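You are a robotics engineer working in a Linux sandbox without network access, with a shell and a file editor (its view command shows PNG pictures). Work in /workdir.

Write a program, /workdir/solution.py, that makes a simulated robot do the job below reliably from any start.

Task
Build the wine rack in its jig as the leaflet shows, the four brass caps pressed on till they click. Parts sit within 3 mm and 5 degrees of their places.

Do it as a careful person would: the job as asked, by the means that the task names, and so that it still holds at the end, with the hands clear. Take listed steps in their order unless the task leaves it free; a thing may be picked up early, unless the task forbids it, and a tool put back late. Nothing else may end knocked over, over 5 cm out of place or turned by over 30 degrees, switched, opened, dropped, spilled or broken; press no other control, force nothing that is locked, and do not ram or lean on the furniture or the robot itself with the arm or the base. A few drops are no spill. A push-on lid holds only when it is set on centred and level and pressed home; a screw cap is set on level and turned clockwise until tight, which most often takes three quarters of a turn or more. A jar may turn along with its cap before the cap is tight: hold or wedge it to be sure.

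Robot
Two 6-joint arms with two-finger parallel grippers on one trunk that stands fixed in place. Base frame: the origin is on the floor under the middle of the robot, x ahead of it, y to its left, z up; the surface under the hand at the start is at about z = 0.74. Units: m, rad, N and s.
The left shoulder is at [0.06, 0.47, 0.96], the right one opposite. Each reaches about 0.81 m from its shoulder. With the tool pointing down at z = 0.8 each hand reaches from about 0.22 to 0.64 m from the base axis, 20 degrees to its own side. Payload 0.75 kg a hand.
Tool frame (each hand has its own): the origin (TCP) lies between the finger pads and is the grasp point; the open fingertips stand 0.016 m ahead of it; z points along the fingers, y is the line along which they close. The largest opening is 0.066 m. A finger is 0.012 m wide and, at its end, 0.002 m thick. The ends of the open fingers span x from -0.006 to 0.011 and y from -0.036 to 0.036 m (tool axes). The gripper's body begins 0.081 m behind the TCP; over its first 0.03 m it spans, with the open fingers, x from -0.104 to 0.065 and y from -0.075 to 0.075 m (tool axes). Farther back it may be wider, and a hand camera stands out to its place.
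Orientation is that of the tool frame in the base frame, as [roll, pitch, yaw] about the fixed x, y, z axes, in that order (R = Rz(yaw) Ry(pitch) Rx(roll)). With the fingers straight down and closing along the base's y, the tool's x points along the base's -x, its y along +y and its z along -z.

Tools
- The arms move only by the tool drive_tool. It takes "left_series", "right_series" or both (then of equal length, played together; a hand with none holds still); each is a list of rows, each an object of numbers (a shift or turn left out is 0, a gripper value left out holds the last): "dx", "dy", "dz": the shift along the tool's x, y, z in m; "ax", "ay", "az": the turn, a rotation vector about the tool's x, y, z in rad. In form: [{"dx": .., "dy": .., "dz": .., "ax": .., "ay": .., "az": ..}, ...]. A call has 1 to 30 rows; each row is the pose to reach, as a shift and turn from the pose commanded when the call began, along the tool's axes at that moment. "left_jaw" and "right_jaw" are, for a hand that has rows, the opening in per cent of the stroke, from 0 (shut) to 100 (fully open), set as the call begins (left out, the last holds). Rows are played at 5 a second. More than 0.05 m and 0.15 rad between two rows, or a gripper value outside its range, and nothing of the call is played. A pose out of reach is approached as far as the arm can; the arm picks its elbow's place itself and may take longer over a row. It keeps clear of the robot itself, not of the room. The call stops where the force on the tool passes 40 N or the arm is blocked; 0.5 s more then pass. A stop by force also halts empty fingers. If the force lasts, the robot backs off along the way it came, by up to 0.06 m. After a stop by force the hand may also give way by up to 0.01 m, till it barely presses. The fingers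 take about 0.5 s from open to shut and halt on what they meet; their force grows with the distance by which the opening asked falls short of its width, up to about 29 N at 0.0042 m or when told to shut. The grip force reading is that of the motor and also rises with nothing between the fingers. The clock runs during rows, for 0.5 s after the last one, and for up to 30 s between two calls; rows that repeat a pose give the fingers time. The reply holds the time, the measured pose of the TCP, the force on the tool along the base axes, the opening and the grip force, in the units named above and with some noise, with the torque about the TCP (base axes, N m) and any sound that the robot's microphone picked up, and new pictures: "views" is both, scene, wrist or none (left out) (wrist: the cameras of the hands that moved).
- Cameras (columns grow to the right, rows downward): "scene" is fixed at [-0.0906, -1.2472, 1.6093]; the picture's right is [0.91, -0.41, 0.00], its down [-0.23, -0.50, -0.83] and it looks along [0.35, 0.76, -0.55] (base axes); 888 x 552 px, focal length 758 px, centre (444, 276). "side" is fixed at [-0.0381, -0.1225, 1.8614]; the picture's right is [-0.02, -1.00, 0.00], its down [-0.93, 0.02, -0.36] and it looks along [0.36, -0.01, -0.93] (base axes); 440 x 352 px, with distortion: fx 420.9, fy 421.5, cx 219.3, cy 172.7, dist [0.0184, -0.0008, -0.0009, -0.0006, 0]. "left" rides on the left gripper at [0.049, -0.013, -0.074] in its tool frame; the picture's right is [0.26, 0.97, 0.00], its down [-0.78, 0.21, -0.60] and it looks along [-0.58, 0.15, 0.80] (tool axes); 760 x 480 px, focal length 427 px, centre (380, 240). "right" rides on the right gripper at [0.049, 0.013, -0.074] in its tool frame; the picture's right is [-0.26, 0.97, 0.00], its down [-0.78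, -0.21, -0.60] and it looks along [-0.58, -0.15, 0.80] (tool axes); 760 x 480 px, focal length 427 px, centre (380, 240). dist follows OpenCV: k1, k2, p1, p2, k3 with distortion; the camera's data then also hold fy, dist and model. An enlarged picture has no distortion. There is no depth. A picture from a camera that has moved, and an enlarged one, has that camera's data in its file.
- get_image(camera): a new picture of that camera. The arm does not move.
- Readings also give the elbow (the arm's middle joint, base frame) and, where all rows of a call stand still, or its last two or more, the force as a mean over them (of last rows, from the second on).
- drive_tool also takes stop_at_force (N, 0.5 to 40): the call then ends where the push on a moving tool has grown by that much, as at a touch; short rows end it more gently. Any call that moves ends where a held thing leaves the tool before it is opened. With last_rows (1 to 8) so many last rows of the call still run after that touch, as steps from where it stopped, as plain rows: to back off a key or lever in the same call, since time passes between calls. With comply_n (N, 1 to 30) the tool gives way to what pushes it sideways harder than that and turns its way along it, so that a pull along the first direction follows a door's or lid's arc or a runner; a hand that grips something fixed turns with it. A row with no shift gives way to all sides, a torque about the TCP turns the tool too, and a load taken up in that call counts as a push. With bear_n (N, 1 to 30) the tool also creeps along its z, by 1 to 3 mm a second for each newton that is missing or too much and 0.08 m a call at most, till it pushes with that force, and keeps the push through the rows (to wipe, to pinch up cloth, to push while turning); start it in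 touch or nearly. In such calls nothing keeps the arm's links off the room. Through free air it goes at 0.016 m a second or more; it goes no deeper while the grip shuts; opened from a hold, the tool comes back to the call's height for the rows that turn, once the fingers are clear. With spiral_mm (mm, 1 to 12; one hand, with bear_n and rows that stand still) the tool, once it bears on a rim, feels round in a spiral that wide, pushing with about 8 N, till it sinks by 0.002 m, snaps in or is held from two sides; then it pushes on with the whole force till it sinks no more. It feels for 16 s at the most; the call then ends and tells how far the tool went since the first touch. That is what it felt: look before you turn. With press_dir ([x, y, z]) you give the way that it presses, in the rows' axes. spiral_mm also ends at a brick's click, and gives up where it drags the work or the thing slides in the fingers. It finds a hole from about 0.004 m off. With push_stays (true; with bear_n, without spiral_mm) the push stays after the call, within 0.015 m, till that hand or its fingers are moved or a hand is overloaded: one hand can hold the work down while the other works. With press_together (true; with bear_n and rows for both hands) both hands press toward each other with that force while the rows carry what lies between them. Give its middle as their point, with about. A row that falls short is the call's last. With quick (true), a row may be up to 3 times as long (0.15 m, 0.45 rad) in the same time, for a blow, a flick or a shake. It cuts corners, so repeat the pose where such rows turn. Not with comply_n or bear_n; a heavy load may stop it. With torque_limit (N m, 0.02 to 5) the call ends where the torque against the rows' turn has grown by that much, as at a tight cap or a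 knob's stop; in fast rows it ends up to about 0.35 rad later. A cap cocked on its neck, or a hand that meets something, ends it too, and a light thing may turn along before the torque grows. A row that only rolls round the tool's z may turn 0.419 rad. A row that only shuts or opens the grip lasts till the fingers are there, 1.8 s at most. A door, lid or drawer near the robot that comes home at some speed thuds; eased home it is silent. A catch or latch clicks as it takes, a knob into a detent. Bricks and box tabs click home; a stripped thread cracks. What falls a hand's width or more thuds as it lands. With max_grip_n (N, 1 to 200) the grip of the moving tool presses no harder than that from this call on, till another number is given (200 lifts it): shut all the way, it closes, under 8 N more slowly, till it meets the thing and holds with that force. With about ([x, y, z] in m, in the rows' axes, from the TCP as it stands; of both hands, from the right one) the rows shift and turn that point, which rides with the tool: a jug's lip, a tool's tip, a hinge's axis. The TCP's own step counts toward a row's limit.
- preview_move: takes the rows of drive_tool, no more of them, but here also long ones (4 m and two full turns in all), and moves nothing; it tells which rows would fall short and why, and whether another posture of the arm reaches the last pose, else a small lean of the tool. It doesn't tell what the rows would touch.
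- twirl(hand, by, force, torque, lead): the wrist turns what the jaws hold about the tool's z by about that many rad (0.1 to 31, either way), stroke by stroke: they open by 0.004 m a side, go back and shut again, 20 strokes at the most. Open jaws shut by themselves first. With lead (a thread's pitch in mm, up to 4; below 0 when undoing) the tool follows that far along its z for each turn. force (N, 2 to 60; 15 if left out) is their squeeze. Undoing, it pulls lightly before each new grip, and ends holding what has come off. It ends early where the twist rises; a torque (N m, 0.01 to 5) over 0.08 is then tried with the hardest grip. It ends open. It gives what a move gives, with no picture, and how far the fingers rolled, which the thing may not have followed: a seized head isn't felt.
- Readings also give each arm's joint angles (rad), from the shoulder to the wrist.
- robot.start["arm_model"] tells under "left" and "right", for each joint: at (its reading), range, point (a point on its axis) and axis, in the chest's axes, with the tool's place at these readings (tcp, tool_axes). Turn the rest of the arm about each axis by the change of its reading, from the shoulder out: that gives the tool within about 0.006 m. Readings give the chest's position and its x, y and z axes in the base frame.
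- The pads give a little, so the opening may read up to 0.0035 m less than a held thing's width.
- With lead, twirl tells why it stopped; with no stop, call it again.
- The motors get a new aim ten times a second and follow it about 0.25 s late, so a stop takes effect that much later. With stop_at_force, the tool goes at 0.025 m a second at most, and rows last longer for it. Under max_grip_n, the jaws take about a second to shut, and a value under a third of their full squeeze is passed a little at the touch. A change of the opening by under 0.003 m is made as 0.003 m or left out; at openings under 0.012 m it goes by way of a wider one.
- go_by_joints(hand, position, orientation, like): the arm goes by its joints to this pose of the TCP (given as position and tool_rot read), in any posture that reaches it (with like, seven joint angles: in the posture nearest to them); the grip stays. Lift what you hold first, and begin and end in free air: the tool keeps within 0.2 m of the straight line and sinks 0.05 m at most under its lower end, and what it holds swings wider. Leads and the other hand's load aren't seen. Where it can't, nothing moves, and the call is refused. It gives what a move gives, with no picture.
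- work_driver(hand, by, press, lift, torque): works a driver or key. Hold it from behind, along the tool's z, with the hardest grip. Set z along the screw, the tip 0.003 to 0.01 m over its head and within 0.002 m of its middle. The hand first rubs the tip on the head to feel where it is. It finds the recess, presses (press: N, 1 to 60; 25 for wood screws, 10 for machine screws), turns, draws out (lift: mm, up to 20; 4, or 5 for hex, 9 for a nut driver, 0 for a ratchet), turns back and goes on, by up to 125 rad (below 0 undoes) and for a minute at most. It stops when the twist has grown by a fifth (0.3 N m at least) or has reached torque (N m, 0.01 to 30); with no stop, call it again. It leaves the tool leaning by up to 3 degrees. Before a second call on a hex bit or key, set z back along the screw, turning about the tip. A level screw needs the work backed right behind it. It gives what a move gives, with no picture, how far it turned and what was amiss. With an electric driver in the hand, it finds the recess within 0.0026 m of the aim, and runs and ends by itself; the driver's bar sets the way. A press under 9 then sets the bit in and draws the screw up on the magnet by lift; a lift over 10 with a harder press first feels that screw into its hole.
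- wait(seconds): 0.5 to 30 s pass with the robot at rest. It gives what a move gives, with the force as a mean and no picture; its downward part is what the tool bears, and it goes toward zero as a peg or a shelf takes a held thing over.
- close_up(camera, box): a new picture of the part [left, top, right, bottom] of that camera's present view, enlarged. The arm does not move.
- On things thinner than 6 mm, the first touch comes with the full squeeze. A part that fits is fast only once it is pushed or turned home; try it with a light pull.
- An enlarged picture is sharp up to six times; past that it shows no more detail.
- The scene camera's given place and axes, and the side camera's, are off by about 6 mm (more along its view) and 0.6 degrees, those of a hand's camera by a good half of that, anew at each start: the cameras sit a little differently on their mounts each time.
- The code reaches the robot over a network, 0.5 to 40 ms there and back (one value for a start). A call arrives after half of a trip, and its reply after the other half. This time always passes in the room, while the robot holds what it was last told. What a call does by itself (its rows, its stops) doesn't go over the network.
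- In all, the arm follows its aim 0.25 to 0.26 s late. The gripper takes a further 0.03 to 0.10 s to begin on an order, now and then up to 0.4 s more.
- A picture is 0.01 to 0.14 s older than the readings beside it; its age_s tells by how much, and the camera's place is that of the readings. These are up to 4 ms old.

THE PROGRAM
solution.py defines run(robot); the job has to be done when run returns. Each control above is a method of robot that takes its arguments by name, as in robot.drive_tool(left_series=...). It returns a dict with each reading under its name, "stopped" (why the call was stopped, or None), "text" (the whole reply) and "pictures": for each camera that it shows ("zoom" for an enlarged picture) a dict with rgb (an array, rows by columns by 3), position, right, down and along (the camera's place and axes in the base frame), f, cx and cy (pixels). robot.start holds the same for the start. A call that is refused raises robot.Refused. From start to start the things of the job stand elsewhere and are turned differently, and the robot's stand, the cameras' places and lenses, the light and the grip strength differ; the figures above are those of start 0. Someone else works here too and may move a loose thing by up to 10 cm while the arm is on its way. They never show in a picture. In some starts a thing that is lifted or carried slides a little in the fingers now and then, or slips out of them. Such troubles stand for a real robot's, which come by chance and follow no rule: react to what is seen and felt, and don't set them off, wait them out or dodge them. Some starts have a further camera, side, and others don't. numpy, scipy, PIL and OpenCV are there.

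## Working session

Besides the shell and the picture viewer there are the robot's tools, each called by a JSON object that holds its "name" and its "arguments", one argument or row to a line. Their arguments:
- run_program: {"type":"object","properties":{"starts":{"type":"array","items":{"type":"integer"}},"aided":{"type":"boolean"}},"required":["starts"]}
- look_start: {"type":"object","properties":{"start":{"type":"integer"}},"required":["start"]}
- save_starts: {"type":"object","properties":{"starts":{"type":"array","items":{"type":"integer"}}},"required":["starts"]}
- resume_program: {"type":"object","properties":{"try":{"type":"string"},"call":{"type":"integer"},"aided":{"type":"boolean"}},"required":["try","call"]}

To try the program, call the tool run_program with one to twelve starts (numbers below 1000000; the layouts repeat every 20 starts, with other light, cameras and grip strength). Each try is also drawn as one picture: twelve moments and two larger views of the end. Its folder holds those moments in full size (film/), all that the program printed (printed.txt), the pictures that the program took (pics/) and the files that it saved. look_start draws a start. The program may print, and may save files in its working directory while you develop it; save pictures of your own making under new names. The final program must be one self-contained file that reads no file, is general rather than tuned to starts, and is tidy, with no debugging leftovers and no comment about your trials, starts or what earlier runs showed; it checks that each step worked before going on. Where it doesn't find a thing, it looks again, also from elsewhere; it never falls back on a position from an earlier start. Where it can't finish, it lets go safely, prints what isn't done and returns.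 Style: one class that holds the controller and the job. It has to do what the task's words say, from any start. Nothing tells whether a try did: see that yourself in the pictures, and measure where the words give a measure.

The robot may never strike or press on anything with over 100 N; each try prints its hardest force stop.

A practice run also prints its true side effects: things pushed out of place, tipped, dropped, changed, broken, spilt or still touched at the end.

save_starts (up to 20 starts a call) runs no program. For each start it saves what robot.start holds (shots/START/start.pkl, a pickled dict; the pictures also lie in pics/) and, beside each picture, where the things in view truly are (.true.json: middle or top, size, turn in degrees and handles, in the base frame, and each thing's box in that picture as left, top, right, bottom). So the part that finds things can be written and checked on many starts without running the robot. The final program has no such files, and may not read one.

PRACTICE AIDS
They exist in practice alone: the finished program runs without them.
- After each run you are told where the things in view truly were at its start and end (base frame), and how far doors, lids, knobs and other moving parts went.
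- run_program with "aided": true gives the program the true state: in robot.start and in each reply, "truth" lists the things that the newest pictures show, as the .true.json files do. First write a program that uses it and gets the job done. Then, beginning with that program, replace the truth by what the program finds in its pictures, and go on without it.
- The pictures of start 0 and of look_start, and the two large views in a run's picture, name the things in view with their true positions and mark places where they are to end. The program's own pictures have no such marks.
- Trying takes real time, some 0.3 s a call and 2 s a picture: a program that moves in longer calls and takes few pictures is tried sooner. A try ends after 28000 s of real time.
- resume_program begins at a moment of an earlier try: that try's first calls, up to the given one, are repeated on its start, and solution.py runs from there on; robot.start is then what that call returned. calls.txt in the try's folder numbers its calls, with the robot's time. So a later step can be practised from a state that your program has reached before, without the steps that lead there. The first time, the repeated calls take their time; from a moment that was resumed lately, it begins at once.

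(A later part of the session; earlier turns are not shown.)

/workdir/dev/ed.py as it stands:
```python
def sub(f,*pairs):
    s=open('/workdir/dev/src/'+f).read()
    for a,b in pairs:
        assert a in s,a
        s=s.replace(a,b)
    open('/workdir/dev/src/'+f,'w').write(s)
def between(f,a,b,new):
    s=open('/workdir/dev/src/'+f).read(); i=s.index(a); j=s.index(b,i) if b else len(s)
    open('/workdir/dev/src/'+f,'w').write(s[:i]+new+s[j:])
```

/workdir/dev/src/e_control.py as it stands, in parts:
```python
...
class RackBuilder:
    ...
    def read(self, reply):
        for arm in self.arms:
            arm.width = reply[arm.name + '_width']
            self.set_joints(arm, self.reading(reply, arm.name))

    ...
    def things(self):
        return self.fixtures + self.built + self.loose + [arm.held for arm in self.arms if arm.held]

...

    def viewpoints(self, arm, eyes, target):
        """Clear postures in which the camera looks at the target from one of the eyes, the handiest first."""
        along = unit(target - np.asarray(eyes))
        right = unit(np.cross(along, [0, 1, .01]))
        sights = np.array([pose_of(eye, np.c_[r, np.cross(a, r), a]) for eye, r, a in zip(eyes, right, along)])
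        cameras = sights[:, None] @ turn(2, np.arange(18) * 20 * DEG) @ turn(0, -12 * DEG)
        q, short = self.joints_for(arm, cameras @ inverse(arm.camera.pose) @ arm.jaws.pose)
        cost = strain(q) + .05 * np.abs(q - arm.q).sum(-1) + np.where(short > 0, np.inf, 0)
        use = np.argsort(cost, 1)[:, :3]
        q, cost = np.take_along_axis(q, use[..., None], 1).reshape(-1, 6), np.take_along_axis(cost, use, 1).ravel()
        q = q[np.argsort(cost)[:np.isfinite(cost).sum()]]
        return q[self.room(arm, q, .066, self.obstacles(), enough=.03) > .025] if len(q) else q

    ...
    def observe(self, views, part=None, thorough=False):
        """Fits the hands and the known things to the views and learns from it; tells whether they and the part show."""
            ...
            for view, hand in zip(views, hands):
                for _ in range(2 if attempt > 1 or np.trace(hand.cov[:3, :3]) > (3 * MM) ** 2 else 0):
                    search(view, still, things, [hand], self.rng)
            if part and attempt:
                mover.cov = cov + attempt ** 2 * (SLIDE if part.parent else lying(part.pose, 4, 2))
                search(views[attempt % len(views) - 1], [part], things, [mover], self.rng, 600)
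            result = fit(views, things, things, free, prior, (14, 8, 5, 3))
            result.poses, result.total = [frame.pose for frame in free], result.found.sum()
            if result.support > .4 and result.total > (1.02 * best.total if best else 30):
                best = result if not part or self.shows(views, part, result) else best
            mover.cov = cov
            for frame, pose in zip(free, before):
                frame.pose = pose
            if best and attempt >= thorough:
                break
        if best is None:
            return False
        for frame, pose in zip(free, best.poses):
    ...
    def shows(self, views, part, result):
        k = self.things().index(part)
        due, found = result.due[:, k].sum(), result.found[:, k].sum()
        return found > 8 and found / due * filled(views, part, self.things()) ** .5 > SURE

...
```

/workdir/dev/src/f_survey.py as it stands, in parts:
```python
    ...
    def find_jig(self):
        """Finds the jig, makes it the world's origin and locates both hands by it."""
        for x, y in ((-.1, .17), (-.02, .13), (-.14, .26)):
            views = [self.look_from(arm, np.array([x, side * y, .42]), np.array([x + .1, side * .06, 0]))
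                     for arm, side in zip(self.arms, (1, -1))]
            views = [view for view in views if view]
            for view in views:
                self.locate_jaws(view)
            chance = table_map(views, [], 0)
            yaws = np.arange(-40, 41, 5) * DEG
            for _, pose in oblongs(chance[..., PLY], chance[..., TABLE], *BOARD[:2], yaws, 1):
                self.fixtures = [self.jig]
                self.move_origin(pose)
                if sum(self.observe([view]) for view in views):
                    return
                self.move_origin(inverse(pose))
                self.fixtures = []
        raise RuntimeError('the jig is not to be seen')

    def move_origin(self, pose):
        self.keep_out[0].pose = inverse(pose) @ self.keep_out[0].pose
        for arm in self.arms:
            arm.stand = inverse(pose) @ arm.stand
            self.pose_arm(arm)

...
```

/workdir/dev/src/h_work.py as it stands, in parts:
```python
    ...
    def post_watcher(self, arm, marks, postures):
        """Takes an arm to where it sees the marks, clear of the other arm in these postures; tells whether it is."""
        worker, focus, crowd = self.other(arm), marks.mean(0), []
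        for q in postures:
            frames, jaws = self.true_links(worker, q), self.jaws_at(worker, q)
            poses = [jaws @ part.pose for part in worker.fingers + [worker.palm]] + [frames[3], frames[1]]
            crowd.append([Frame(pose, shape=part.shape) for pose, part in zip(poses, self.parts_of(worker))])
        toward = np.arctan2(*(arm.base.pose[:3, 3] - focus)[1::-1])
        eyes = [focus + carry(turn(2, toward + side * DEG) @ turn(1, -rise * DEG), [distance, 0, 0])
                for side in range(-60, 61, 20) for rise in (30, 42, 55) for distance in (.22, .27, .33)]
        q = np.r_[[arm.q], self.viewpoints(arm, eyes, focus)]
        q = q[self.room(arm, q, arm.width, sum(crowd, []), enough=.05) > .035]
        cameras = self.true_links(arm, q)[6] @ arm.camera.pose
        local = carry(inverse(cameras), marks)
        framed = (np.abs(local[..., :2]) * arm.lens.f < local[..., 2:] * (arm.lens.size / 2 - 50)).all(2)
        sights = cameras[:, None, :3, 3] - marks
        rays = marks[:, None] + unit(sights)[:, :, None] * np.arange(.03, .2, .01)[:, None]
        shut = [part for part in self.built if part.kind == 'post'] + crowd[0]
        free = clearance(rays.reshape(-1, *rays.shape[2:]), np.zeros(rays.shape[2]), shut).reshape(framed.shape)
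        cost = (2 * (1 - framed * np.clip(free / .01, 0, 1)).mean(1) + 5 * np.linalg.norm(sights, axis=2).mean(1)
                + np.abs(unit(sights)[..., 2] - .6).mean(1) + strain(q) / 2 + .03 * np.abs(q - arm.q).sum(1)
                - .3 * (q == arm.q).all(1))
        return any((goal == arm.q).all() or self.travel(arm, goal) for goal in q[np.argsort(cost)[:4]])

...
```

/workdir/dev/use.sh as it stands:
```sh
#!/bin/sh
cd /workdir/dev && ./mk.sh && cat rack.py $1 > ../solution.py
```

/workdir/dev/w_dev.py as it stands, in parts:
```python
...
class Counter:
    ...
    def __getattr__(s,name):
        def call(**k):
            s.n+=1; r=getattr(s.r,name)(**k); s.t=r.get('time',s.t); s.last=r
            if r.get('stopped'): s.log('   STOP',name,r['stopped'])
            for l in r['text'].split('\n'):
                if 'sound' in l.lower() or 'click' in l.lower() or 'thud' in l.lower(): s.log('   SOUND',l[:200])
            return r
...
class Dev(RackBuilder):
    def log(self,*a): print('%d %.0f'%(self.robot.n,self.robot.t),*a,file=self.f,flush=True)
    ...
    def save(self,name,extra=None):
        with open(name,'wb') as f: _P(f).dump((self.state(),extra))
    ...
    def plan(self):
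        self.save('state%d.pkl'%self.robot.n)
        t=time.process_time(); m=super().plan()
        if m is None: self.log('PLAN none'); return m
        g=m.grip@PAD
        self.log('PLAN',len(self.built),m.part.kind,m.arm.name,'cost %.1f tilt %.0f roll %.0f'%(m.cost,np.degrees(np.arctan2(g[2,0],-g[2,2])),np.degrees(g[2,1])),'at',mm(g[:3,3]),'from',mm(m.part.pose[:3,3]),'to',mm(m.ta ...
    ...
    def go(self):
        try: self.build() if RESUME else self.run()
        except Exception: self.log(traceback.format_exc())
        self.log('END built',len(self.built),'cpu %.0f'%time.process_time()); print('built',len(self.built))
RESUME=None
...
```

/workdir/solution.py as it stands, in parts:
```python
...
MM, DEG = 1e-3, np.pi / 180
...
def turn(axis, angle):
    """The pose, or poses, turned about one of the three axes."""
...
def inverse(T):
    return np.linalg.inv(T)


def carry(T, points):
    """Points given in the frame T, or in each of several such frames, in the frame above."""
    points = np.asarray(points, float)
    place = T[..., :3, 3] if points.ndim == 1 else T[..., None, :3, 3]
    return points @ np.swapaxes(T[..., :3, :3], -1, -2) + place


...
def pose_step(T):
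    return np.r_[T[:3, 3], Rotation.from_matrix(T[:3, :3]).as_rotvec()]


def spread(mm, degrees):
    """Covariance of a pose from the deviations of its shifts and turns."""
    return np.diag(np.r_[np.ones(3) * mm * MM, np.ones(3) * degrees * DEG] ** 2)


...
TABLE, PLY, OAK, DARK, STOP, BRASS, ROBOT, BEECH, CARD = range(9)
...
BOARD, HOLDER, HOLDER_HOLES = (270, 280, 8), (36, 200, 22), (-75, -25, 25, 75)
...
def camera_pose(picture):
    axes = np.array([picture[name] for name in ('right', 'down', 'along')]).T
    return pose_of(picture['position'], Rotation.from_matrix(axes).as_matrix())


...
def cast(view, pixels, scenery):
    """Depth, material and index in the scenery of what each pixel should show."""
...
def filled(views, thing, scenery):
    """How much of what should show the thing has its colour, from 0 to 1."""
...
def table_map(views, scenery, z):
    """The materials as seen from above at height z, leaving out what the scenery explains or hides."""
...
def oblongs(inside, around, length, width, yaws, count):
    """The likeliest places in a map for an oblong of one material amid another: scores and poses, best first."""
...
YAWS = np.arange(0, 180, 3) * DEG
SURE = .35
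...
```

```bash
cd /workdir/runs; cat 012_start1/dbg.txt; cat 012_start2/dbg.txt
```

```text
6 6   obs True l 78.9mm 15.92d  0.3s
6 6   obs True r 37.4mm 18.86d  0.3s
9 15   obs False l 0.0mm 0.00d  1.4s
11 19   obs False l 0.0mm 0.00d  0.7s
13 22   obs True l 3.6mm 1.59d  0.2s
15 25   obs False l 0.0mm 0.00d  0.0s
17 29   obs True l 36.0mm 6.47d  0.3s
21 38   obs True r 13.4mm 0.97d  0.8s
23 42   obs True r 12.9mm 1.82d  0.2s
25 45   obs True r 1.8mm 0.12d  0.1s
27 48   obs False r 0.0mm 0.00d  0.0s
29 51   obs True r 4.0mm 0.59d  0.1s
29 51 survey {'rail': 2, 'cross': 0, 'middle': 1, 'key': 0, 'post': 4, 'cap': 3}
29 51 PLAN 0 cap right cost 1.7 tilt 30 roll 0 at [0.0,0.0,8.8] from [160.1,-29.7,-8.0] to [152.0,-172.0,-8.0] 2.3s
33 92   obs True r 5.2mm 2.36d part [-0.9,-7.3,-0.1] [0.0, -0.0, -0.6]  [sup 0.47 part 32/69 fill 0.92] 0.2s
33 92  take False width 32.0
35 94   obs True r 0.9mm 0.22d part [0.3,-0.7,-0.1] [0.0, -0.0, -0.7]  [sup 0.46 part 36/70 fill 0.94] 0.1s
37 97   settle True 2 [[1.4,-0.6,4.1],[1.4,-0.6,4.1]]
38 98   settle True 1 [[0.3,-0.6,-1.0],[0.3,-0.6,-1.0]]
41 101   obs True r 1.0mm 0.41d part [1.6,-0.2,-0.1] [0.1, -0.8, 0.0]  [sup 0.51 part 33/68 fill 0.90] 0.1s
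41 101  take True width 20.5
43 104   obs False r 0.0mm 0.00d part [-0.0,0.0,0.0] [0.0, 0.0, 0.0]  0.6s
43 104 Traceback (most recent call last):
  File "solution.py", line 1551, in go
    try: self.build() if RESUME else self.run()
                                     ~~~~~~~~^^
  File "solution.py", line 1466, in run
    self.build()
    ~~~~~~~~~~^^
  File "solution.py", line 1461, in build
    raise RuntimeError('a step failed')
RuntimeError: a step failed

43 104 END built 0 cpu 39
6 8   obs True l 4.6mm 2.26d  0.3s
6 8   obs True r 6.9mm 4.67d  0.2s
9 16   obs True l 2.1mm 0.23d  0.7s
11 20   obs True l 0.4mm 0.18d  0.2s
13 23   obs False l 0.0mm 0.00d  0.4s
15 26   obs False l 0.0mm 0.00d  0.1s
17 29   obs True l 0.3mm 0.06d  0.1s
20 37   obs True r 1.6mm 0.17d  0.9s
22 41   obs True r 1.9mm 0.11d  0.2s
24 44   obs False r 0.0mm 0.00d  0.3s
26 47   obs False r 0.0mm 0.00d  0.1s
28 50   obs True r 2.7mm 0.36d  0.2s
28 50 survey {'rail': 0, 'cross': 0, 'middle': 0, 'key': 0, 'post': 0, 'cap': 0}
28 50 PLAN 0 cap right cost 2.7 tilt -36 roll 0 at [0.0,0.0,9.0] from [197.6,-64.3,-8.0] to [-160.0,140.0,-8.0] 5.7s
31 88   obs True r 3.8mm 0.16d part [0.8,0.2,-0.1] [0.0, 0.0, 0.1]  [sup 0.64 part 30/53 fill 0.85] 0.2s
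33 91   settle True 2 [[-0.8,0.1,1.2],[-0.8,0.1,1.2]]
34 92   settle True 1 [[0.5,-0.6,-0.8],[0.5,-0.6,-0.8]]
37 95   obs True r 0.4mm 0.06d part [-2.5,-0.5,2.5] [0.2, -0.0, -0.1]  [sup 0.61 part 28/54 fill 0.86] 0.1s
37 95  take True width 20.7
39 100   obs True r 2.5mm 0.40d part [-0.1,-0.0,0.8] [0.1, -0.7, -0.1]  [sup 0.62 part 28/54 fill 0.81] 0.2s
45 108   settle True 6 [[0.5,0.8,1.0],[0.5,0.8,1.0]]
46 108   obs True r 0.2mm 0.17d part [-0.1,-0.1,0.2] [0.0, -0.4, -0.0]  [sup 0.61 part 31/54 fill 0.83] 0.2s
52 115   settle True 6 [[0.1,-0.2,-0.1],[0.1,-0.2,-0.1]]
53 115   obs True r 0.3mm 0.10d part [-0.1,-0.0,0.2] [0.0, -0.2, -0.0]  [sup 0.62 part 31/54 fill 0.84] 0.2s
53 115  align True [[0.4,0.5,0.2],[0.4,0.5,0.2]]
55 116   obs True r 0.1mm 0.10d part [-0.0,-0.0,0.1] [0.0, -0.1, -0.0]  [sup 0.62 part 32/54 fill 0.84] 0.4s
55 116  lower True [[0.5,1.8,1.3],[0.5,1.8,1.3]]
58 120   obs True r 0.5mm 0.10d part [-2.4,-0.6,-1.4] [0.2, 0.3, 0.0]  [sup 0.64 part 33/55 fill 0.88] 0.4s
58 120  release True [[-0.6,-4.2,-2.7],[-0.6,-4.2,-2.7]]
58 120 PLAN 0 rail right cost 0.5 tilt 30 roll 0 at [36.0,0.0,0.8] from [-143.5,-309.7,1.0] to [104.0,0.0,9.0] 4.0s
60 128   obs True r 1.7mm 0.13d part [-13.0,-30.3,-0.0] [-0.0, 0.0, -1.6]  [sup 0.41 part 4/191 fill 0.00] [sup 0.42 part 4/175 fill 0.00] [sup 0.64 part 90/162 fill 0.80] 0.7s
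60 128  take False width 28.6
62 131   obs True r 0.4mm 0.08d part [-0.1,0.0,0.2] [-0.0, -0.0, 0.1]  [sup 0.63 part 99/196 fill 0.93] 0.2s
63 133   settle True 1 [[-0.2,-1.0,-0.3],[-0.2,-1.0,-0.3]]
66 137   settle True 3 [[-0.4,-1.2,-1.2],[-0.4,-1.2,-1.2]]
69 140   obs True r 0.5mm 0.06d part [0.7,-0.3,0.2] [-0.2, 0.2, 0.2]  [sup 0.56 part 59/150 fill 0.84] 0.2s
69 140  take True width 19.1
73 155  watcher True [-190.9,15.5,109.4] 0.2s
75 155   obs True r 0.5mm 0.02d l 6.3mm 0.68d part [-1.8,-0.0,0.0] [0.0, -0.3, -0.1]  [sup 0.55 part 146/339 fill 0.64] [sup 0.56 part 145/324 fill 0.62] 1.6s
81 164   settle False 6 [[0.7,0.6,3.0],[0.0,0.6,2.9]]
83 164   obs True r 0.7mm 0.19d l 0.4mm 0.20d part [-9.2,-0.1,-6.1] [-0.4, -1.0, -0.2]  [sup 0.51 part 154/397 fill 0.62] [sup 0.51 part 157/394 fill 0.60] [sup 0.62 part 242/404 fill 0.56] 1.3s
89 172   settle True 6 [[-0.4,0.0,-1.4],[-0.4,0.0,-1.3]]
91 172   obs True r 0.4mm 0.14d l 0.3mm 0.06d part [0.0,0.0,-0.1] [-0.1, -0.0, -0.1]  [sup 0.60 part 226/391 fill 0.58] 0.3s
97 180   settle True 6 [[-0.0,0.7,-0.2],[-0.4,0.7,-0.1]]
99 180   obs True r 0.5mm 0.11d l 0.2mm 0.06d part [0.0,0.0,-0.1] [-0.1, -0.1, -0.1]  [sup 0.61 part 227/392 fill 0.59] 0.4s
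103 185   settle True 4 [[0.2,-0.4,-0.6],[0.1,-0.4,-0.4]]
105 185   obs True r 0.2mm 0.09d l 0.1mm 0.04d part [0.0,0.0,0.0] [-0.1, -0.0, -0.1]  [sup 0.61 part 229/395 fill 0.60] 0.4s
105 185  align True [[-0.1,0.2,-0.2],[-0.2,0.2,-0.3]]
108 187   obs True r 0.3mm 0.07d l 0.1mm 0.05d part [0.1,-0.0,0.0] [-0.1, -0.2, -0.1]  [sup 0.61 part 241/422 fill 0.57] 0.6s
108 187  lower True [[-0.6,0.5,-0.0],[-0.5,0.5,-0.7]]
112 191   obs True r 0.5mm 0.13d l 0.1mm 0.04d part [0.0,-0.2,-0.3] [0.6, 0.2, 0.0]  [sup 0.62 part 308/507 fill 0.86] 0.7s
112 191  release True [[0.3,-0.5,0.0],[0.3,-0.5,0.1]]
112 191 PLAN 1 rail left cost 1.0 tilt -0 roll 0 at [-20.0,0.0,-1.0] from [-161.3,331.6,0.9] to [-104.0,0.0,9.0] 1.6s
115 200   obs True l 1.5mm 0.17d part [0.7,-0.4,0.1] [0.0, 0.0, -0.1]  [sup 0.71 part 125/164 fill 0.96] 0.3s
116 202   settle True 1 [[-0.4,1.2,-0.3],[-0.4,1.2,-0.3]]
118 205   settle True 2 [[0.0,-0.6,0.6],[0.0,-0.6,0.6]]
121 208   obs True l 0.7mm 0.19d part [-0.2,0.3,0.5] [0.3, -0.4, 0.2]  [sup 0.69 part 131/197 fill 0.70] 0.3s
121 208  take True width 19.2
125 224  watcher True [-246.2,-9.7,221.7] 0.8s
127 224   obs True l 1.7mm 0.30d r 0.2mm 0.21d part [0.6,-0.0,1.7] [0.5, -2.7, 0.3]  [sup 0.65 part 269/438 fill 0.56] 0.4s
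133 231   settle False 6 [[0.1,-1.8,4.0],[0.4,-1.8,2.4]]
135 231   obs True l 0.3mm 0.08d r 0.2mm 0.08d part [-0.0,0.1,0.1] [0.2, -0.1, 0.1]  [sup 0.62 part 299/499 fill 0.56] 0.4s
141 239   settle True 6 [[-0.1,-0.7,0.9],[1.3,-0.7,0.1]]
143 239   obs True l 0.2mm 0.06d r 0.1mm 0.06d part [0.0,-0.0,0.0] [0.1, -0.0, 0.1]  [sup 0.61 part 282/500 fill 0.58] 0.5s
148 245   settle True 5 [[-0.4,-0.1,0.4],[-0.0,-0.1,0.1]]
150 245   obs True l 0.1mm 0.06d r 0.2mm 0.05d part [-0.0,0.0,0.1] [0.1, -0.0, 0.0]  [sup 0.61 part 278/493 fill 0.57] 0.4s
150 245  align True [[-0.6,-0.0,0.1],[-0.7,-0.0,0.3]]
153 247   obs True l 0.1mm 0.03d r 0.1mm 0.03d part [0.0,0.0,-0.1] [0.1, -0.2, 0.0]  [sup 0.63 part 303/499 fill 0.57] 0.8s
153 247  lower True [[0.3,-0.1,-0.4],[-0.3,-0.1,-0.1]]
157 251   obs True l 0.5mm 0.13d r 0.1mm 0.03d part [-0.2,-0.1,-0.0] [-0.4, -0.0, 0.1]  [sup 0.65 part 342/512 fill 0.75] 0.8s
157 251  release True [[-0.0,-0.2,0.4],[0.2,-0.2,0.1]]
157 251 PLAN 2 cross left cost 0.0 tilt 6 roll 0 at [-20.0,0.0,-0.5] from [33.8,302.4,0.8] to [0.0,104.0,9.0] 2.4s
161 265   obs True l 0.6mm 0.18d part [-0.2,-0.6,0.1] [-0.0, -0.0, -0.0]  [sup 0.70 part 130/179 fill 0.92] 0.2s
162 267   settle True 1 [[-0.4,-0.5,-0.6],[-0.4,-0.5,-0.6]]
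163 269   settle True 1 [[-0.4,1.0,-0.4],[-0.4,1.0,-0.4]]
166 271   obs True l 0.3mm 0.07d part [-0.8,0.2,-0.2] [0.3, 0.5, -0.2]  [sup 0.68 part 91/131 fill 0.92] 0.2s
166 271  take True width 19.2
170 286  watcher True [36.0,-230.3,137.4] 0.3s
172 286   obs True l 0.6mm 0.07d r 0.1mm 0.09d part [-0.0,0.1,0.2] [0.1, -0.7, 0.2]  [sup 0.63 part 223/337 fill 0.81] 0.4s
174 290   settle True 2 [[0.4,-0.2,-0.0],[0.4,-0.1,0.4]]
176 290   obs True l 0.3mm 0.07d r 0.1mm 0.02d part [0.1,-0.0,-0.1] [0.0, -0.0, 0.0]  [sup 0.61 part 258/405 fill 0.82] 0.4s
176 290  align True [[0.7,-0.3,0.0],[0.7,-0.0,0.8]]
179 292   obs True l 0.3mm 0.05d r 0.1mm 0.06d part [-0.2,0.1,0.3] [0.0, -0.2, 0.1]  [sup 0.62 part 248/403 fill 0.86] 0.9s
179 292  lower True [[-0.3,-0.3,-0.0],[-0.3,-0.1,-0.1]]
183 296   obs True l 0.1mm 0.02d r 0.1mm 0.03d part [0.2,-0.4,0.0] [0.6, -0.0, -0.1]  [sup 0.64 part 319/474 fill 0.94] 1.5s
183 296  release True [[0.4,0.3,0.0],[0.4,-0.4,0.2]]
183 296 PLAN 3 cross right cost 0.0 tilt 6 roll 0 at [-20.0,0.0,-0.5] from [36.4,-274.8,0.8] to [0.0,-104.0,9.0] 2.3s
185 304   obs True r 0.8mm 0.17d part [-0.3,0.6,0.0] [-0.0, 0.0, -0.1]  [sup 0.69 part 132/181 fill 0.90] 0.3s
186 306   settle True 1 [[-1.1,-1.1,-0.8],[-1.1,-1.1,-0.8]]
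187 307   settle True 1 [[0.1,-0.1,-0.2],[0.1,-0.1,-0.2]]
190 310   obs True r 0.8mm 0.07d part [-0.0,-0.2,-0.9] [-0.2, 0.7, 0.2]  [sup 0.68 part 94/132 fill 0.88] 0.2s
190 310  take True width 19.2
194 324  watcher True [108.8,208.0,135.4] 0.3s
196 324   obs True r 0.3mm 0.10d l 0.6mm 0.29d part [-0.6,-0.1,0.9] [-0.4, -0.6, -0.2]  [sup 0.59 part 240/387 fill 0.59] 0.7s
202 332   settle True 6 [[0.2,0.1,0.1],[0.2,0.3,-0.2]]
204 332   obs True r 0.3mm 0.07d l 0.2mm 0.08d part [-0.2,-0.0,0.3] [-0.0, -0.1, -0.1]  [sup 0.56 part 219/370 fill 0.59] 0.4s
204 332  align True [[-0.1,-0.2,0.5],[-0.1,0.6,0.4]]
207 334   obs True r 0.2mm 0.05d l 0.1mm 0.04d part [-0.1,-0.0,0.1] [0.0, 0.0, -0.1]  [sup 0.58 part 203/331 fill 0.63] 0.8s
207 334  lower True [[-0.2,-0.3,-0.4],[-0.2,0.2,-0.7]]
211 338   obs True r 0.1mm 0.04d l 0.1mm 0.04d part [0.0,0.2,-0.7] [-0.6, 0.1, 0.0]  [sup 0.63 part 267/396 fill 0.85] 0.8s
211 338  release True [[0.4,0.4,-0.1],[0.4,0.0,-0.1]]
211 338 PLAN 4 middle left cost 0.1 tilt 12 roll 0 at [20.0,0.0,-0.1] from [81.5,289.0,0.8] to [0.0,0.0,9.0] 1.2s
214 349   obs True l 0.4mm 0.05d part [-0.2,-0.0,0.0] [-0.0, -0.1, 0.1]  [sup 0.70 part 118/161 fill 0.96] 0.1s
215 351   settle True 1 [[0.2,-1.0,-0.8],[0.2,-1.0,-0.8]]
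216 352   settle True 1 [[0.5,0.3,0.9],[0.5,0.3,0.9]]
219 355   obs True l 0.5mm 0.01d part [-0.7,0.2,0.3] [0.2, -0.5, 0.0]  [sup 0.65 part 112/165 fill 0.90] 0.2s
219 355  take True width 19.2
228 389  watcher True [75.0,-174.7,108.4] 0.2s
230 389   obs True l 0.3mm 0.09d r 0.0mm 0.05d part [0.0,0.1,-0.2] [0.1, 0.2, 0.1]  [sup 0.63 part 248/368 fill 0.94] 0.5s
236 397   settle True 6 [[0.4,-0.8,1.0],[0.4,-0.7,0.3]]
238 397   obs True l 0.1mm 0.06d r 0.2mm 0.02d part [-0.1,0.0,-0.0] [0.1, 0.4, 0.0]  [sup 0.65 part 295/434 fill 0.86] 0.6s
238 397  align True [[0.2,-0.2,-0.2],[0.2,0.2,0.7]]
241 399   obs True l 0.0mm 0.06d r 0.1mm 0.02d part [-0.0,0.0,0.2] [0.2, -0.1, 0.1]  [sup 0.64 part 285/438 fill 0.85] 1.0s
241 399  lower False [[-0.8,1.1,-8.3],[-0.8,1.0,-8.0]]
248 408   settle True 6 [[-0.0,-1.2,1.0],[-0.0,-0.1,0.6]]
250 408   obs True l 0.2mm 0.06d r 0.2mm 0.04d part [0.1,0.0,-0.2] [-0.0, 0.1, 0.1]  [sup 0.65 part 299/437 fill 0.89] 0.5s
256 416   settle True 6 [[0.5,-0.1,-0.8],[0.5,-0.0,-0.5]]
258 416   obs True l 0.1mm 0.06d r 0.0mm 0.03d part [0.0,-0.0,-0.0] [0.0, 0.0, 0.1]  [sup 0.65 part 302/442 fill 0.88] 0.6s
264 424   settle True 6 [[-0.2,0.8,-0.4],[-0.2,0.2,-0.1]]
266 424   obs True l 0.2mm 0.03d r 0.1mm 0.01d part [-0.0,0.0,0.1] [-0.0, -0.1, 0.1]  [sup 0.65 part 302/442 fill 0.88] 0.5s
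272 431   settle True 6 [[-0.1,0.4,-0.7],[-0.1,0.3,-0.4]]
274 431   obs True l 0.1mm 0.06d r 0.1mm 0.02d part [0.0,-0.0,-0.1] [-0.0, -0.0, 0.0]  [sup 0.65 part 300/443 fill 0.88] 0.7s
274 431  align True [[-0.7,1.5,-1.1],[-0.7,1.2,-0.7]]
277 434   obs True l 0.1mm 0.07d r 0.1mm 0.02d part [-0.0,0.1,0.1] [0.2, -0.1, -0.1]  [sup 0.65 part 288/437 fill 0.85] 0.8s
277 434  lower True [[-0.7,0.1,0.4],[-0.7,0.3,-0.2]]
281 438   obs True l 0.2mm 0.10d r 0.1mm 0.02d part [-0.0,-0.0,-0.1] [0.1, -0.0, -0.1]  [sup 0.66 part 305/437 fill 0.71] 0.9s
281 438  release True [[0.9,-0.3,-0.5],[0.9,-0.4,0.2]]
281 438 PLAN 5 key left cost 0.1 tilt 12 roll 0 at [20.0,0.0,-0.1] from [136.8,298.2,0.6] to [0.0,0.0,9.0] 1.2s
286 458   obs True l 0.3mm 0.05d part [0.1,0.1,-0.1] [-0.0, 0.0, 0.0]  [sup 0.82 part 98/121 fill 0.97] 0.2s
287 460   settle True 1 [[-0.4,1.2,-0.9],[-0.4,1.2,-0.9]]
290 464   settle True 3 [[0.1,-1.5,-0.4],[0.1,-1.5,-0.4]]
293 467   obs True l 0.0mm 0.00d part [0.1,0.3,-0.3] [0.0, -0.1, -0.1]  [sup 0.80 part 65/81 fill 0.89] 0.2s
293 467  take True width 19.2
298 485  watcher True [-195.1,-129.1,135.4] 0.2s
300 485   obs True l 0.3mm 0.10d r 0.6mm 0.14d part [0.5,-0.1,-0.8] [-0.6, -0.2, 0.1]  [sup 0.65 part 208/315 fill 0.74] 0.5s
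306 493   settle True 6 [[-1.2,0.1,-0.8],[-1.1,0.1,-0.1]]
308 493   obs True l 0.6mm 0.07d r 0.2mm 0.09d part [-0.0,-0.0,-0.2] [0.0, -0.0, 0.0]  [sup 0.63 part 151/285 fill 0.67] 0.7s
311 498   settle True 3 [[-0.4,0.1,-0.1],[-0.2,0.1,-0.2]]
313 498   obs True l 0.3mm 0.06d r 0.2mm 0.04d part [0.1,-0.0,-0.0] [0.0, 0.1, 0.0]  [sup 0.63 part 156/288 fill 0.69] 0.9s
316 502   settle True 3 [[-0.2,0.4,-0.3],[0.3,0.4,-0.1]]
318 502   obs True l 0.2mm 0.03d r 0.1mm 0.02d part [0.1,0.0,0.0] [0.1, -0.0, 0.0]  [sup 0.63 part 154/285 fill 0.68] 0.5s
321 506   settle True 3 [[0.3,0.0,-0.8],[0.0,0.0,-0.8]]
323 506   obs True l 0.2mm 0.05d r 0.2mm 0.02d part [0.0,0.0,-0.1] [0.1, -0.0, 0.0]  [sup 0.63 part 159/287 fill 0.70] 0.5s
323 506  align True [[0.4,0.8,-1.0],[0.2,0.8,-0.7]]
326 508   obs True l 0.3mm 0.05d r 0.1mm 0.02d part [0.1,0.1,-0.0] [0.1, -0.3, -0.1]  [sup 0.64 part 140/237 fill 0.70] 1.5s
326 508  lower True [[0.2,0.3,-0.2],[0.0,0.3,-0.7]]
330 513   obs True l 0.1mm 0.07d r 0.2mm 0.05d part [0.1,-0.2,-0.5] [0.5, 0.1, 0.1]  [sup 0.67 part 191/293 fill 0.67] 1.1s
330 513  release True [[0.1,-0.2,-0.2],[0.2,-0.2,0.0]]
330 513 PLAN 6 post left cost 0.3 tilt 36 roll 0 at [0.0,0.0,65.0] from [183.5,75.4,13.6] to [-104.0,-104.0,18.0] 7.7s
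334 534   obs True l 0.5mm 0.11d part [0.5,0.2,0.1] [0.0, 0.0, -0.0]  [sup 0.61 part 53/87 fill 0.62] 0.3s
335 536   settle True 1 [[1.0,1.5,0.4],[1.0,1.5,0.4]]
337 539   settle True 2 [[-0.3,-0.4,-0.2],[-0.3,-0.4,-0.2]]
340 542   obs False l 0.0mm 0.00d part [0.0,0.0,0.0] [0.0, 0.0, 0.0]  [sup 0.61 part 90/162 fill 0.21] [sup 0.61 part 90/162 fill 0.21] [sup 0.61 part 90/162 fill 0.21] [sup 0.61 part 90/162 fill 0.21] 1.6s
340 542  take False width 18.7
342 552   travel failed left [ 0.15 -1.27  0.43  3.68 -1.66  4.36]
342 552  take False width 18.7
342 552 Traceback (most recent call last):
  File "solution.py", line 1551, in go
    try: self.build() if RESUME else self.run()
                                     ~~~~~~~~^^
  File "solution.py", line 1466, in run
    self.build()
    ~~~~~~~~~~^^
  File "solution.py", line 1461, in build
    raise RuntimeError('a step failed')
RuntimeError: a step failed

342 552 END built 6 cpu 107
```

```bash
cd /workdir/runs; cat > ../dev/om.py <<'EOF'
import sys,cv2,numpy as np
# om.py out scale files...
out,scale=sys.argv[1],float(sys.argv[2]); tiles=[]
for f in sys.argv[3:]:
    im=cv2.imread(f)
    for k in range(0,im.shape[1],760):
        t=im[:,k:k+760].copy(); t=cv2.resize(t,(760,480)); cv2.putText(t,f.split('/')[-1],(5,20),0,.6,(0,255,255),2); tiles.append(t)
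cols=2 if scale>.7 else 3
while len(tiles)%cols: tiles.append(tiles[0]*0)
im=np.vstack([np.hstack(tiles[i:i+cols]) for i in range(0,len(tiles),cols)])
cv2.imwrite(out,cv2.resize(im,None,fx=scale,fy=scale,interpolation=cv2.INTER_AREA))
EOF
ls 012_start1/pics | head; python3 ../dev/om.py ../dev/m1.png 1 012_start1/o0006.jpg 012_start2/o0340.jpg 012_start2/o0241.jpg
```

```text
000_left.json
000_left.png
000_right.json
000_right.png
000_scene.json
000_scene.png
000_side.json
000_side.png
003_left.json
003_left.png
```

View /workdir/dev/m1.png

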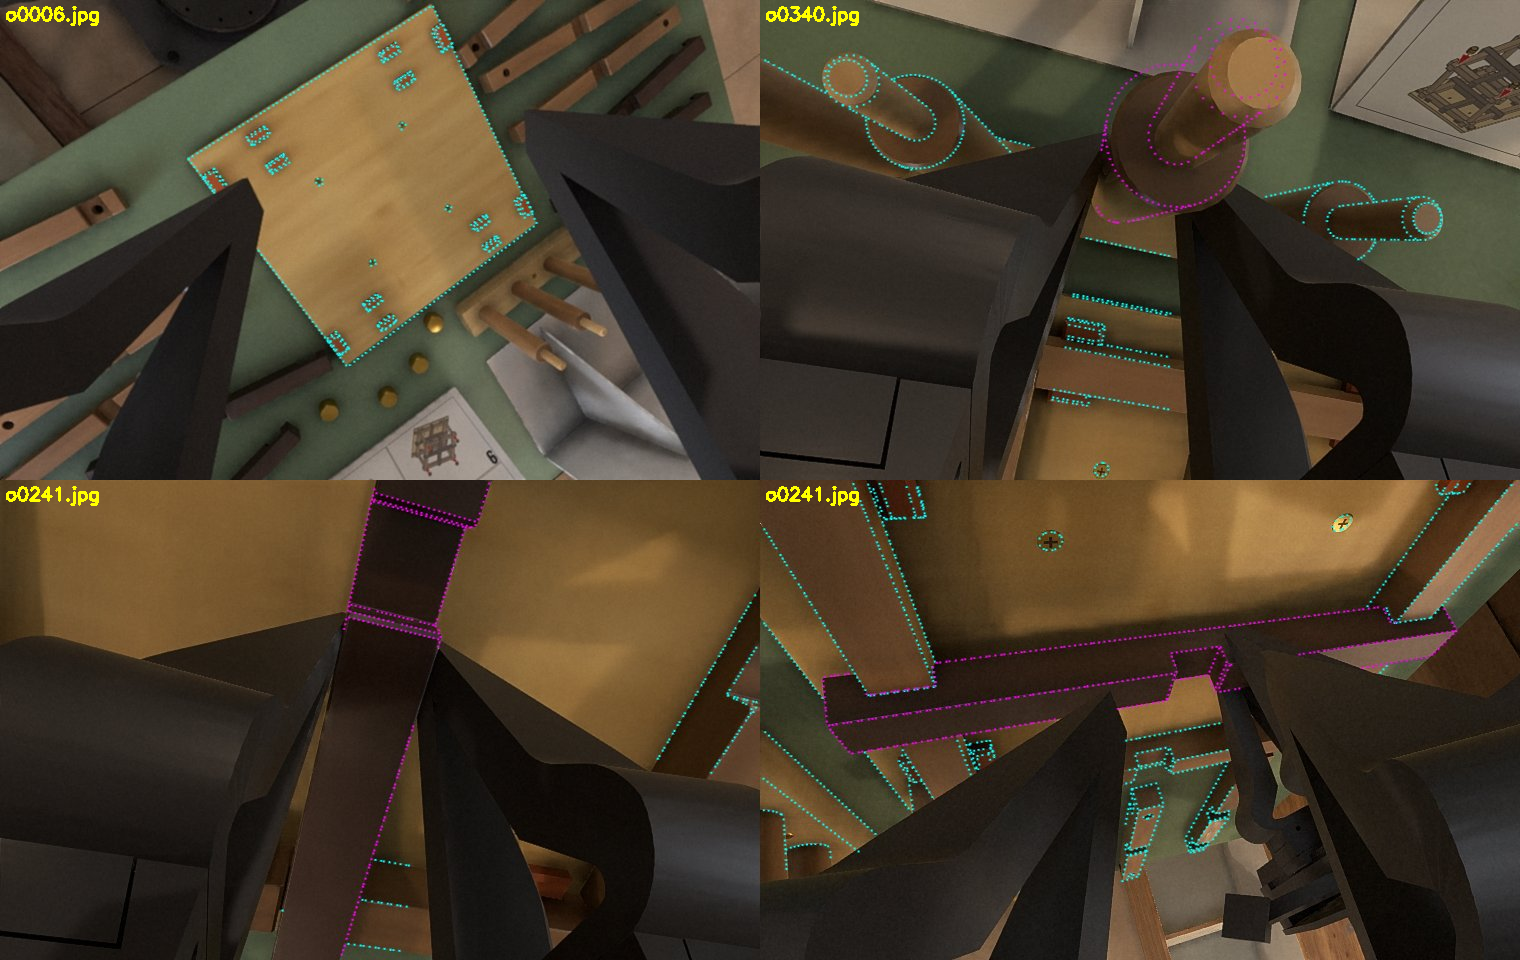

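```bash
cd /workdir/dev
python3 - <<'EOF'
from ed import *
between('f_survey.py',"            chance = table_map(views, [], 0)","        raise RuntimeError('the jig","""            for view in views:
                chance = table_map([view], [], 0)
                for _, pose in oblongs(chance[..., PLY], chance[..., TABLE], *BOARD[:2], YAWS[:30] - 45 * DEG, 1):
                    self.fixtures = [self.jig]
                    self.move_origin(pose)
                    if self.observe([view]):
                        return [self.observe([other]) for other in views if other is not view]
                    self.move_origin(inverse(pose))
                    self.fixtures = []
""")
sub('e_control.py',("""        return found > 8 and found / due * filled(views, part, self.things()) ** .5 > SURE""",
"""        colour = max(filled(views, part, self.things()), .7 if part.parent else 0)
        return found > 8 and found / due * colour ** .5 > SURE"""),
("""            if result.support > .4 and result.total > (1.02 * best.total if best else 30):
""","""            steps = [pose_step(inverse(pose) @ hand.pose) for pose, hand in zip(before, hands)]
            likely = all(step @ np.linalg.solve(hand.cov + spread(2, .4), step) < 60 for step, hand in zip(steps, hands))
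            if likely and result.support > .4 and result.total > (1.02 * best.total if best else 30):
"""))
sub('h_work.py',("""        local = carry(inverse(cameras), marks)
        framed = (np.abs(local[..., :2]) * arm.lens.f < local[..., 2:] * (arm.lens.size / 2 - 50)).all(2)
""","""        local = carry(inverse(cameras), marks)
        pixels = local[..., :2] / local[..., 2:] * arm.lens.f + arm.lens.centre
        bare = cast(Record(**vars(arm.lens), blinds=arm.fingers), pixels.reshape(-1, 2) + [0, 30], [])[2] < 0
        framed = ((pixels > 40) & (pixels < arm.lens.size - 40)).all(2) & bare.reshape(pixels.shape[:2])
"""),("self.viewpoints(arm, eyes, focus)","self.viewpoints(arm, eyes, focus, 17 * DEG)"),
("for distance in (.22, .27, .33)]","for distance in (.24, .29, .34)]"))
sub('e_control.py',("def viewpoints(self, arm, eyes, target):","def viewpoints(self, arm, eyes, target, raised=12 * DEG):"),("@ turn(0, -12 * DEG)","@ turn(0, -raised)"))
s=open('w_dev.py').read()
s=s.replace("s.n+=1; r=getattr(s.r,name)(**k); s.t=r.get('time',s.t); s.last=r",
"s.n+=1; w=time.time(); r=getattr(s.r,name)(**k); s.t=r.get('time',s.t); s.last=r\n            s.all.append((s.n,name,time.time()-w,k,{a:b for a,b in r.items() if a!='pictures'},{c:camera_pose(p) for c,p in r.get('pictures',{}).items()}))")
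s=s.replace("s.t=0\n","s.t=0; s.all=[]\n")
s=s.replace("self.log('END built'","pickle.dump(self.robot.all,open('all.pkl','wb')); self.log('END built'")
s=s.replace("        self.save('state%d.pkl'%self.robot.n)\n","        self.save('state%d.pkl'%self.robot.n); pickle.dump(self.robot.all,open('all.pkl','wb'))\n")
open('w_dev.py','w').write(s)
EOF
cat > res.sh <<'EOF'
#!/bin/sh
# res.sh folder call [extra python]
cd /workdir/dev && ./use.sh ${W:-w_dev.py} && printf "RESUME='/workdir/runs/$1/state$2.pkl'\n$3\n" >> ../solution.py
EOF
chmod +x res.sh; ls ../runs/012_start2/*.pkl; ./res.sh 012_start2 330; sed -n 328,332p ../runs/012_start2/calls.txt
```

```text
../runs/012_start2/state112.pkl
../runs/012_start2/state157.pkl
../runs/012_start2/state183.pkl
../runs/012_start2/state211.pkl
../runs/012_start2/state28.pkl
../runs/012_start2/state281.pkl
../runs/012_start2/state330.pkl
../runs/012_start2/state58.pkl
328 513.3 s drive_tool
329 513.4 s get_image
330 513.4 s close_up
331 527.0 s drive_tool
332 531.7 s drive_tool
```

{"name": "resume_program", "arguments": {
  "try": "012_start2",
  "call": 330
}}

```text
start 2: the program ran to its end; ended at 754 s after 207 calls; force stops 0; side effects: wine post1 is still touched; picture: runs/013_start2/film.png
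truly, at the start (base frame, m): oak rail middle [0.254, 0.346, 0.749], turned -92.0 degrees; oak rail middle [0.343, -0.333, 0.749], turned -87.0 degrees; oak cross bar middle [0.451, -0.259, 0.749], turned -89.0 degrees; oak cross bar middle [0.395, 0.339, 0.749], turned -87.0 degrees; dark cross bar middle [0.496, 0.304, 0.749], turned -91.0 degrees; dark key bar middle [0.536, -0.267, 0.749], turned -92.0 degrees; oak rail middle [0.321, 0.286, 0.749], turned -87.0 degrees; oak rail middle [0.272, -0.294, 0.749], turned -92.0 degrees; oak cross bar middle [0.408, -0.285, 0.749], turned -91.0 degrees; oak cross bar middle [0.449, 0.318, 0.749], turned -89.0 degrees; dark cross bar middle [0.496, -0.285, 0.749], turned -90.0 degrees; dark key bar middle [0.551, 0.313, 0.749], turned -94.0 degrees; oak post middle [0.598, 0.19, 0.819], turned 90.0 degrees; oak post middle [0.598, 0.14, 0.819], turned 90.0 degrees; oak post middle [0.598, 0.09, 0.819], turned 90.0 degrees; oak post middle [0.598, 0.04, 0.819], turned 90.0 degrees
truly, at the end (base frame, m): oak rail middle [0.311, 0.015, 0.758], turned -90.0 degrees; oak rail middle [0.344, -0.333, 0.749], turned -87.0 degrees; oak cross bar middle [0.414, -0.089, 0.758], turned 180.0 degrees; oak cross bar middle [0.395, 0.339, 0.749], turned -87.0 degrees; dark cross bar middle [0.415, 0.015, 0.758], turned 0.0 degrees; dark key bar middle [0.536, -0.267, 0.749], turned -92.0 degrees; oak rail middle [0.321, 0.286, 0.749], turned -87.0 degrees; oak rail middle [0.519, 0.015, 0.758], turned 90.0 degrees; oak cross bar middle [0.408, -0.285, 0.749], turned -91.0 degrees; oak cross bar middle [0.416, 0.118, 0.758], turned -180.0 degrees; dark cross bar middle [0.496, -0.285, 0.749], turned -90.0 degrees; dark key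 bar middle [0.415, 0.015, 0.758], turned -90.0 degrees; oak post middle [0.315, 0.116, 0.846], turned -47.0 degrees; oak post middle [0.598, 0.14, 0.819], turned 90.0 degrees; oak post middle [0.31, -0.09, 0.824], turned -30.0 degrees; oak post middle [0.598, 0.04, 0.819], turned 90.0 degrees
built 7
```

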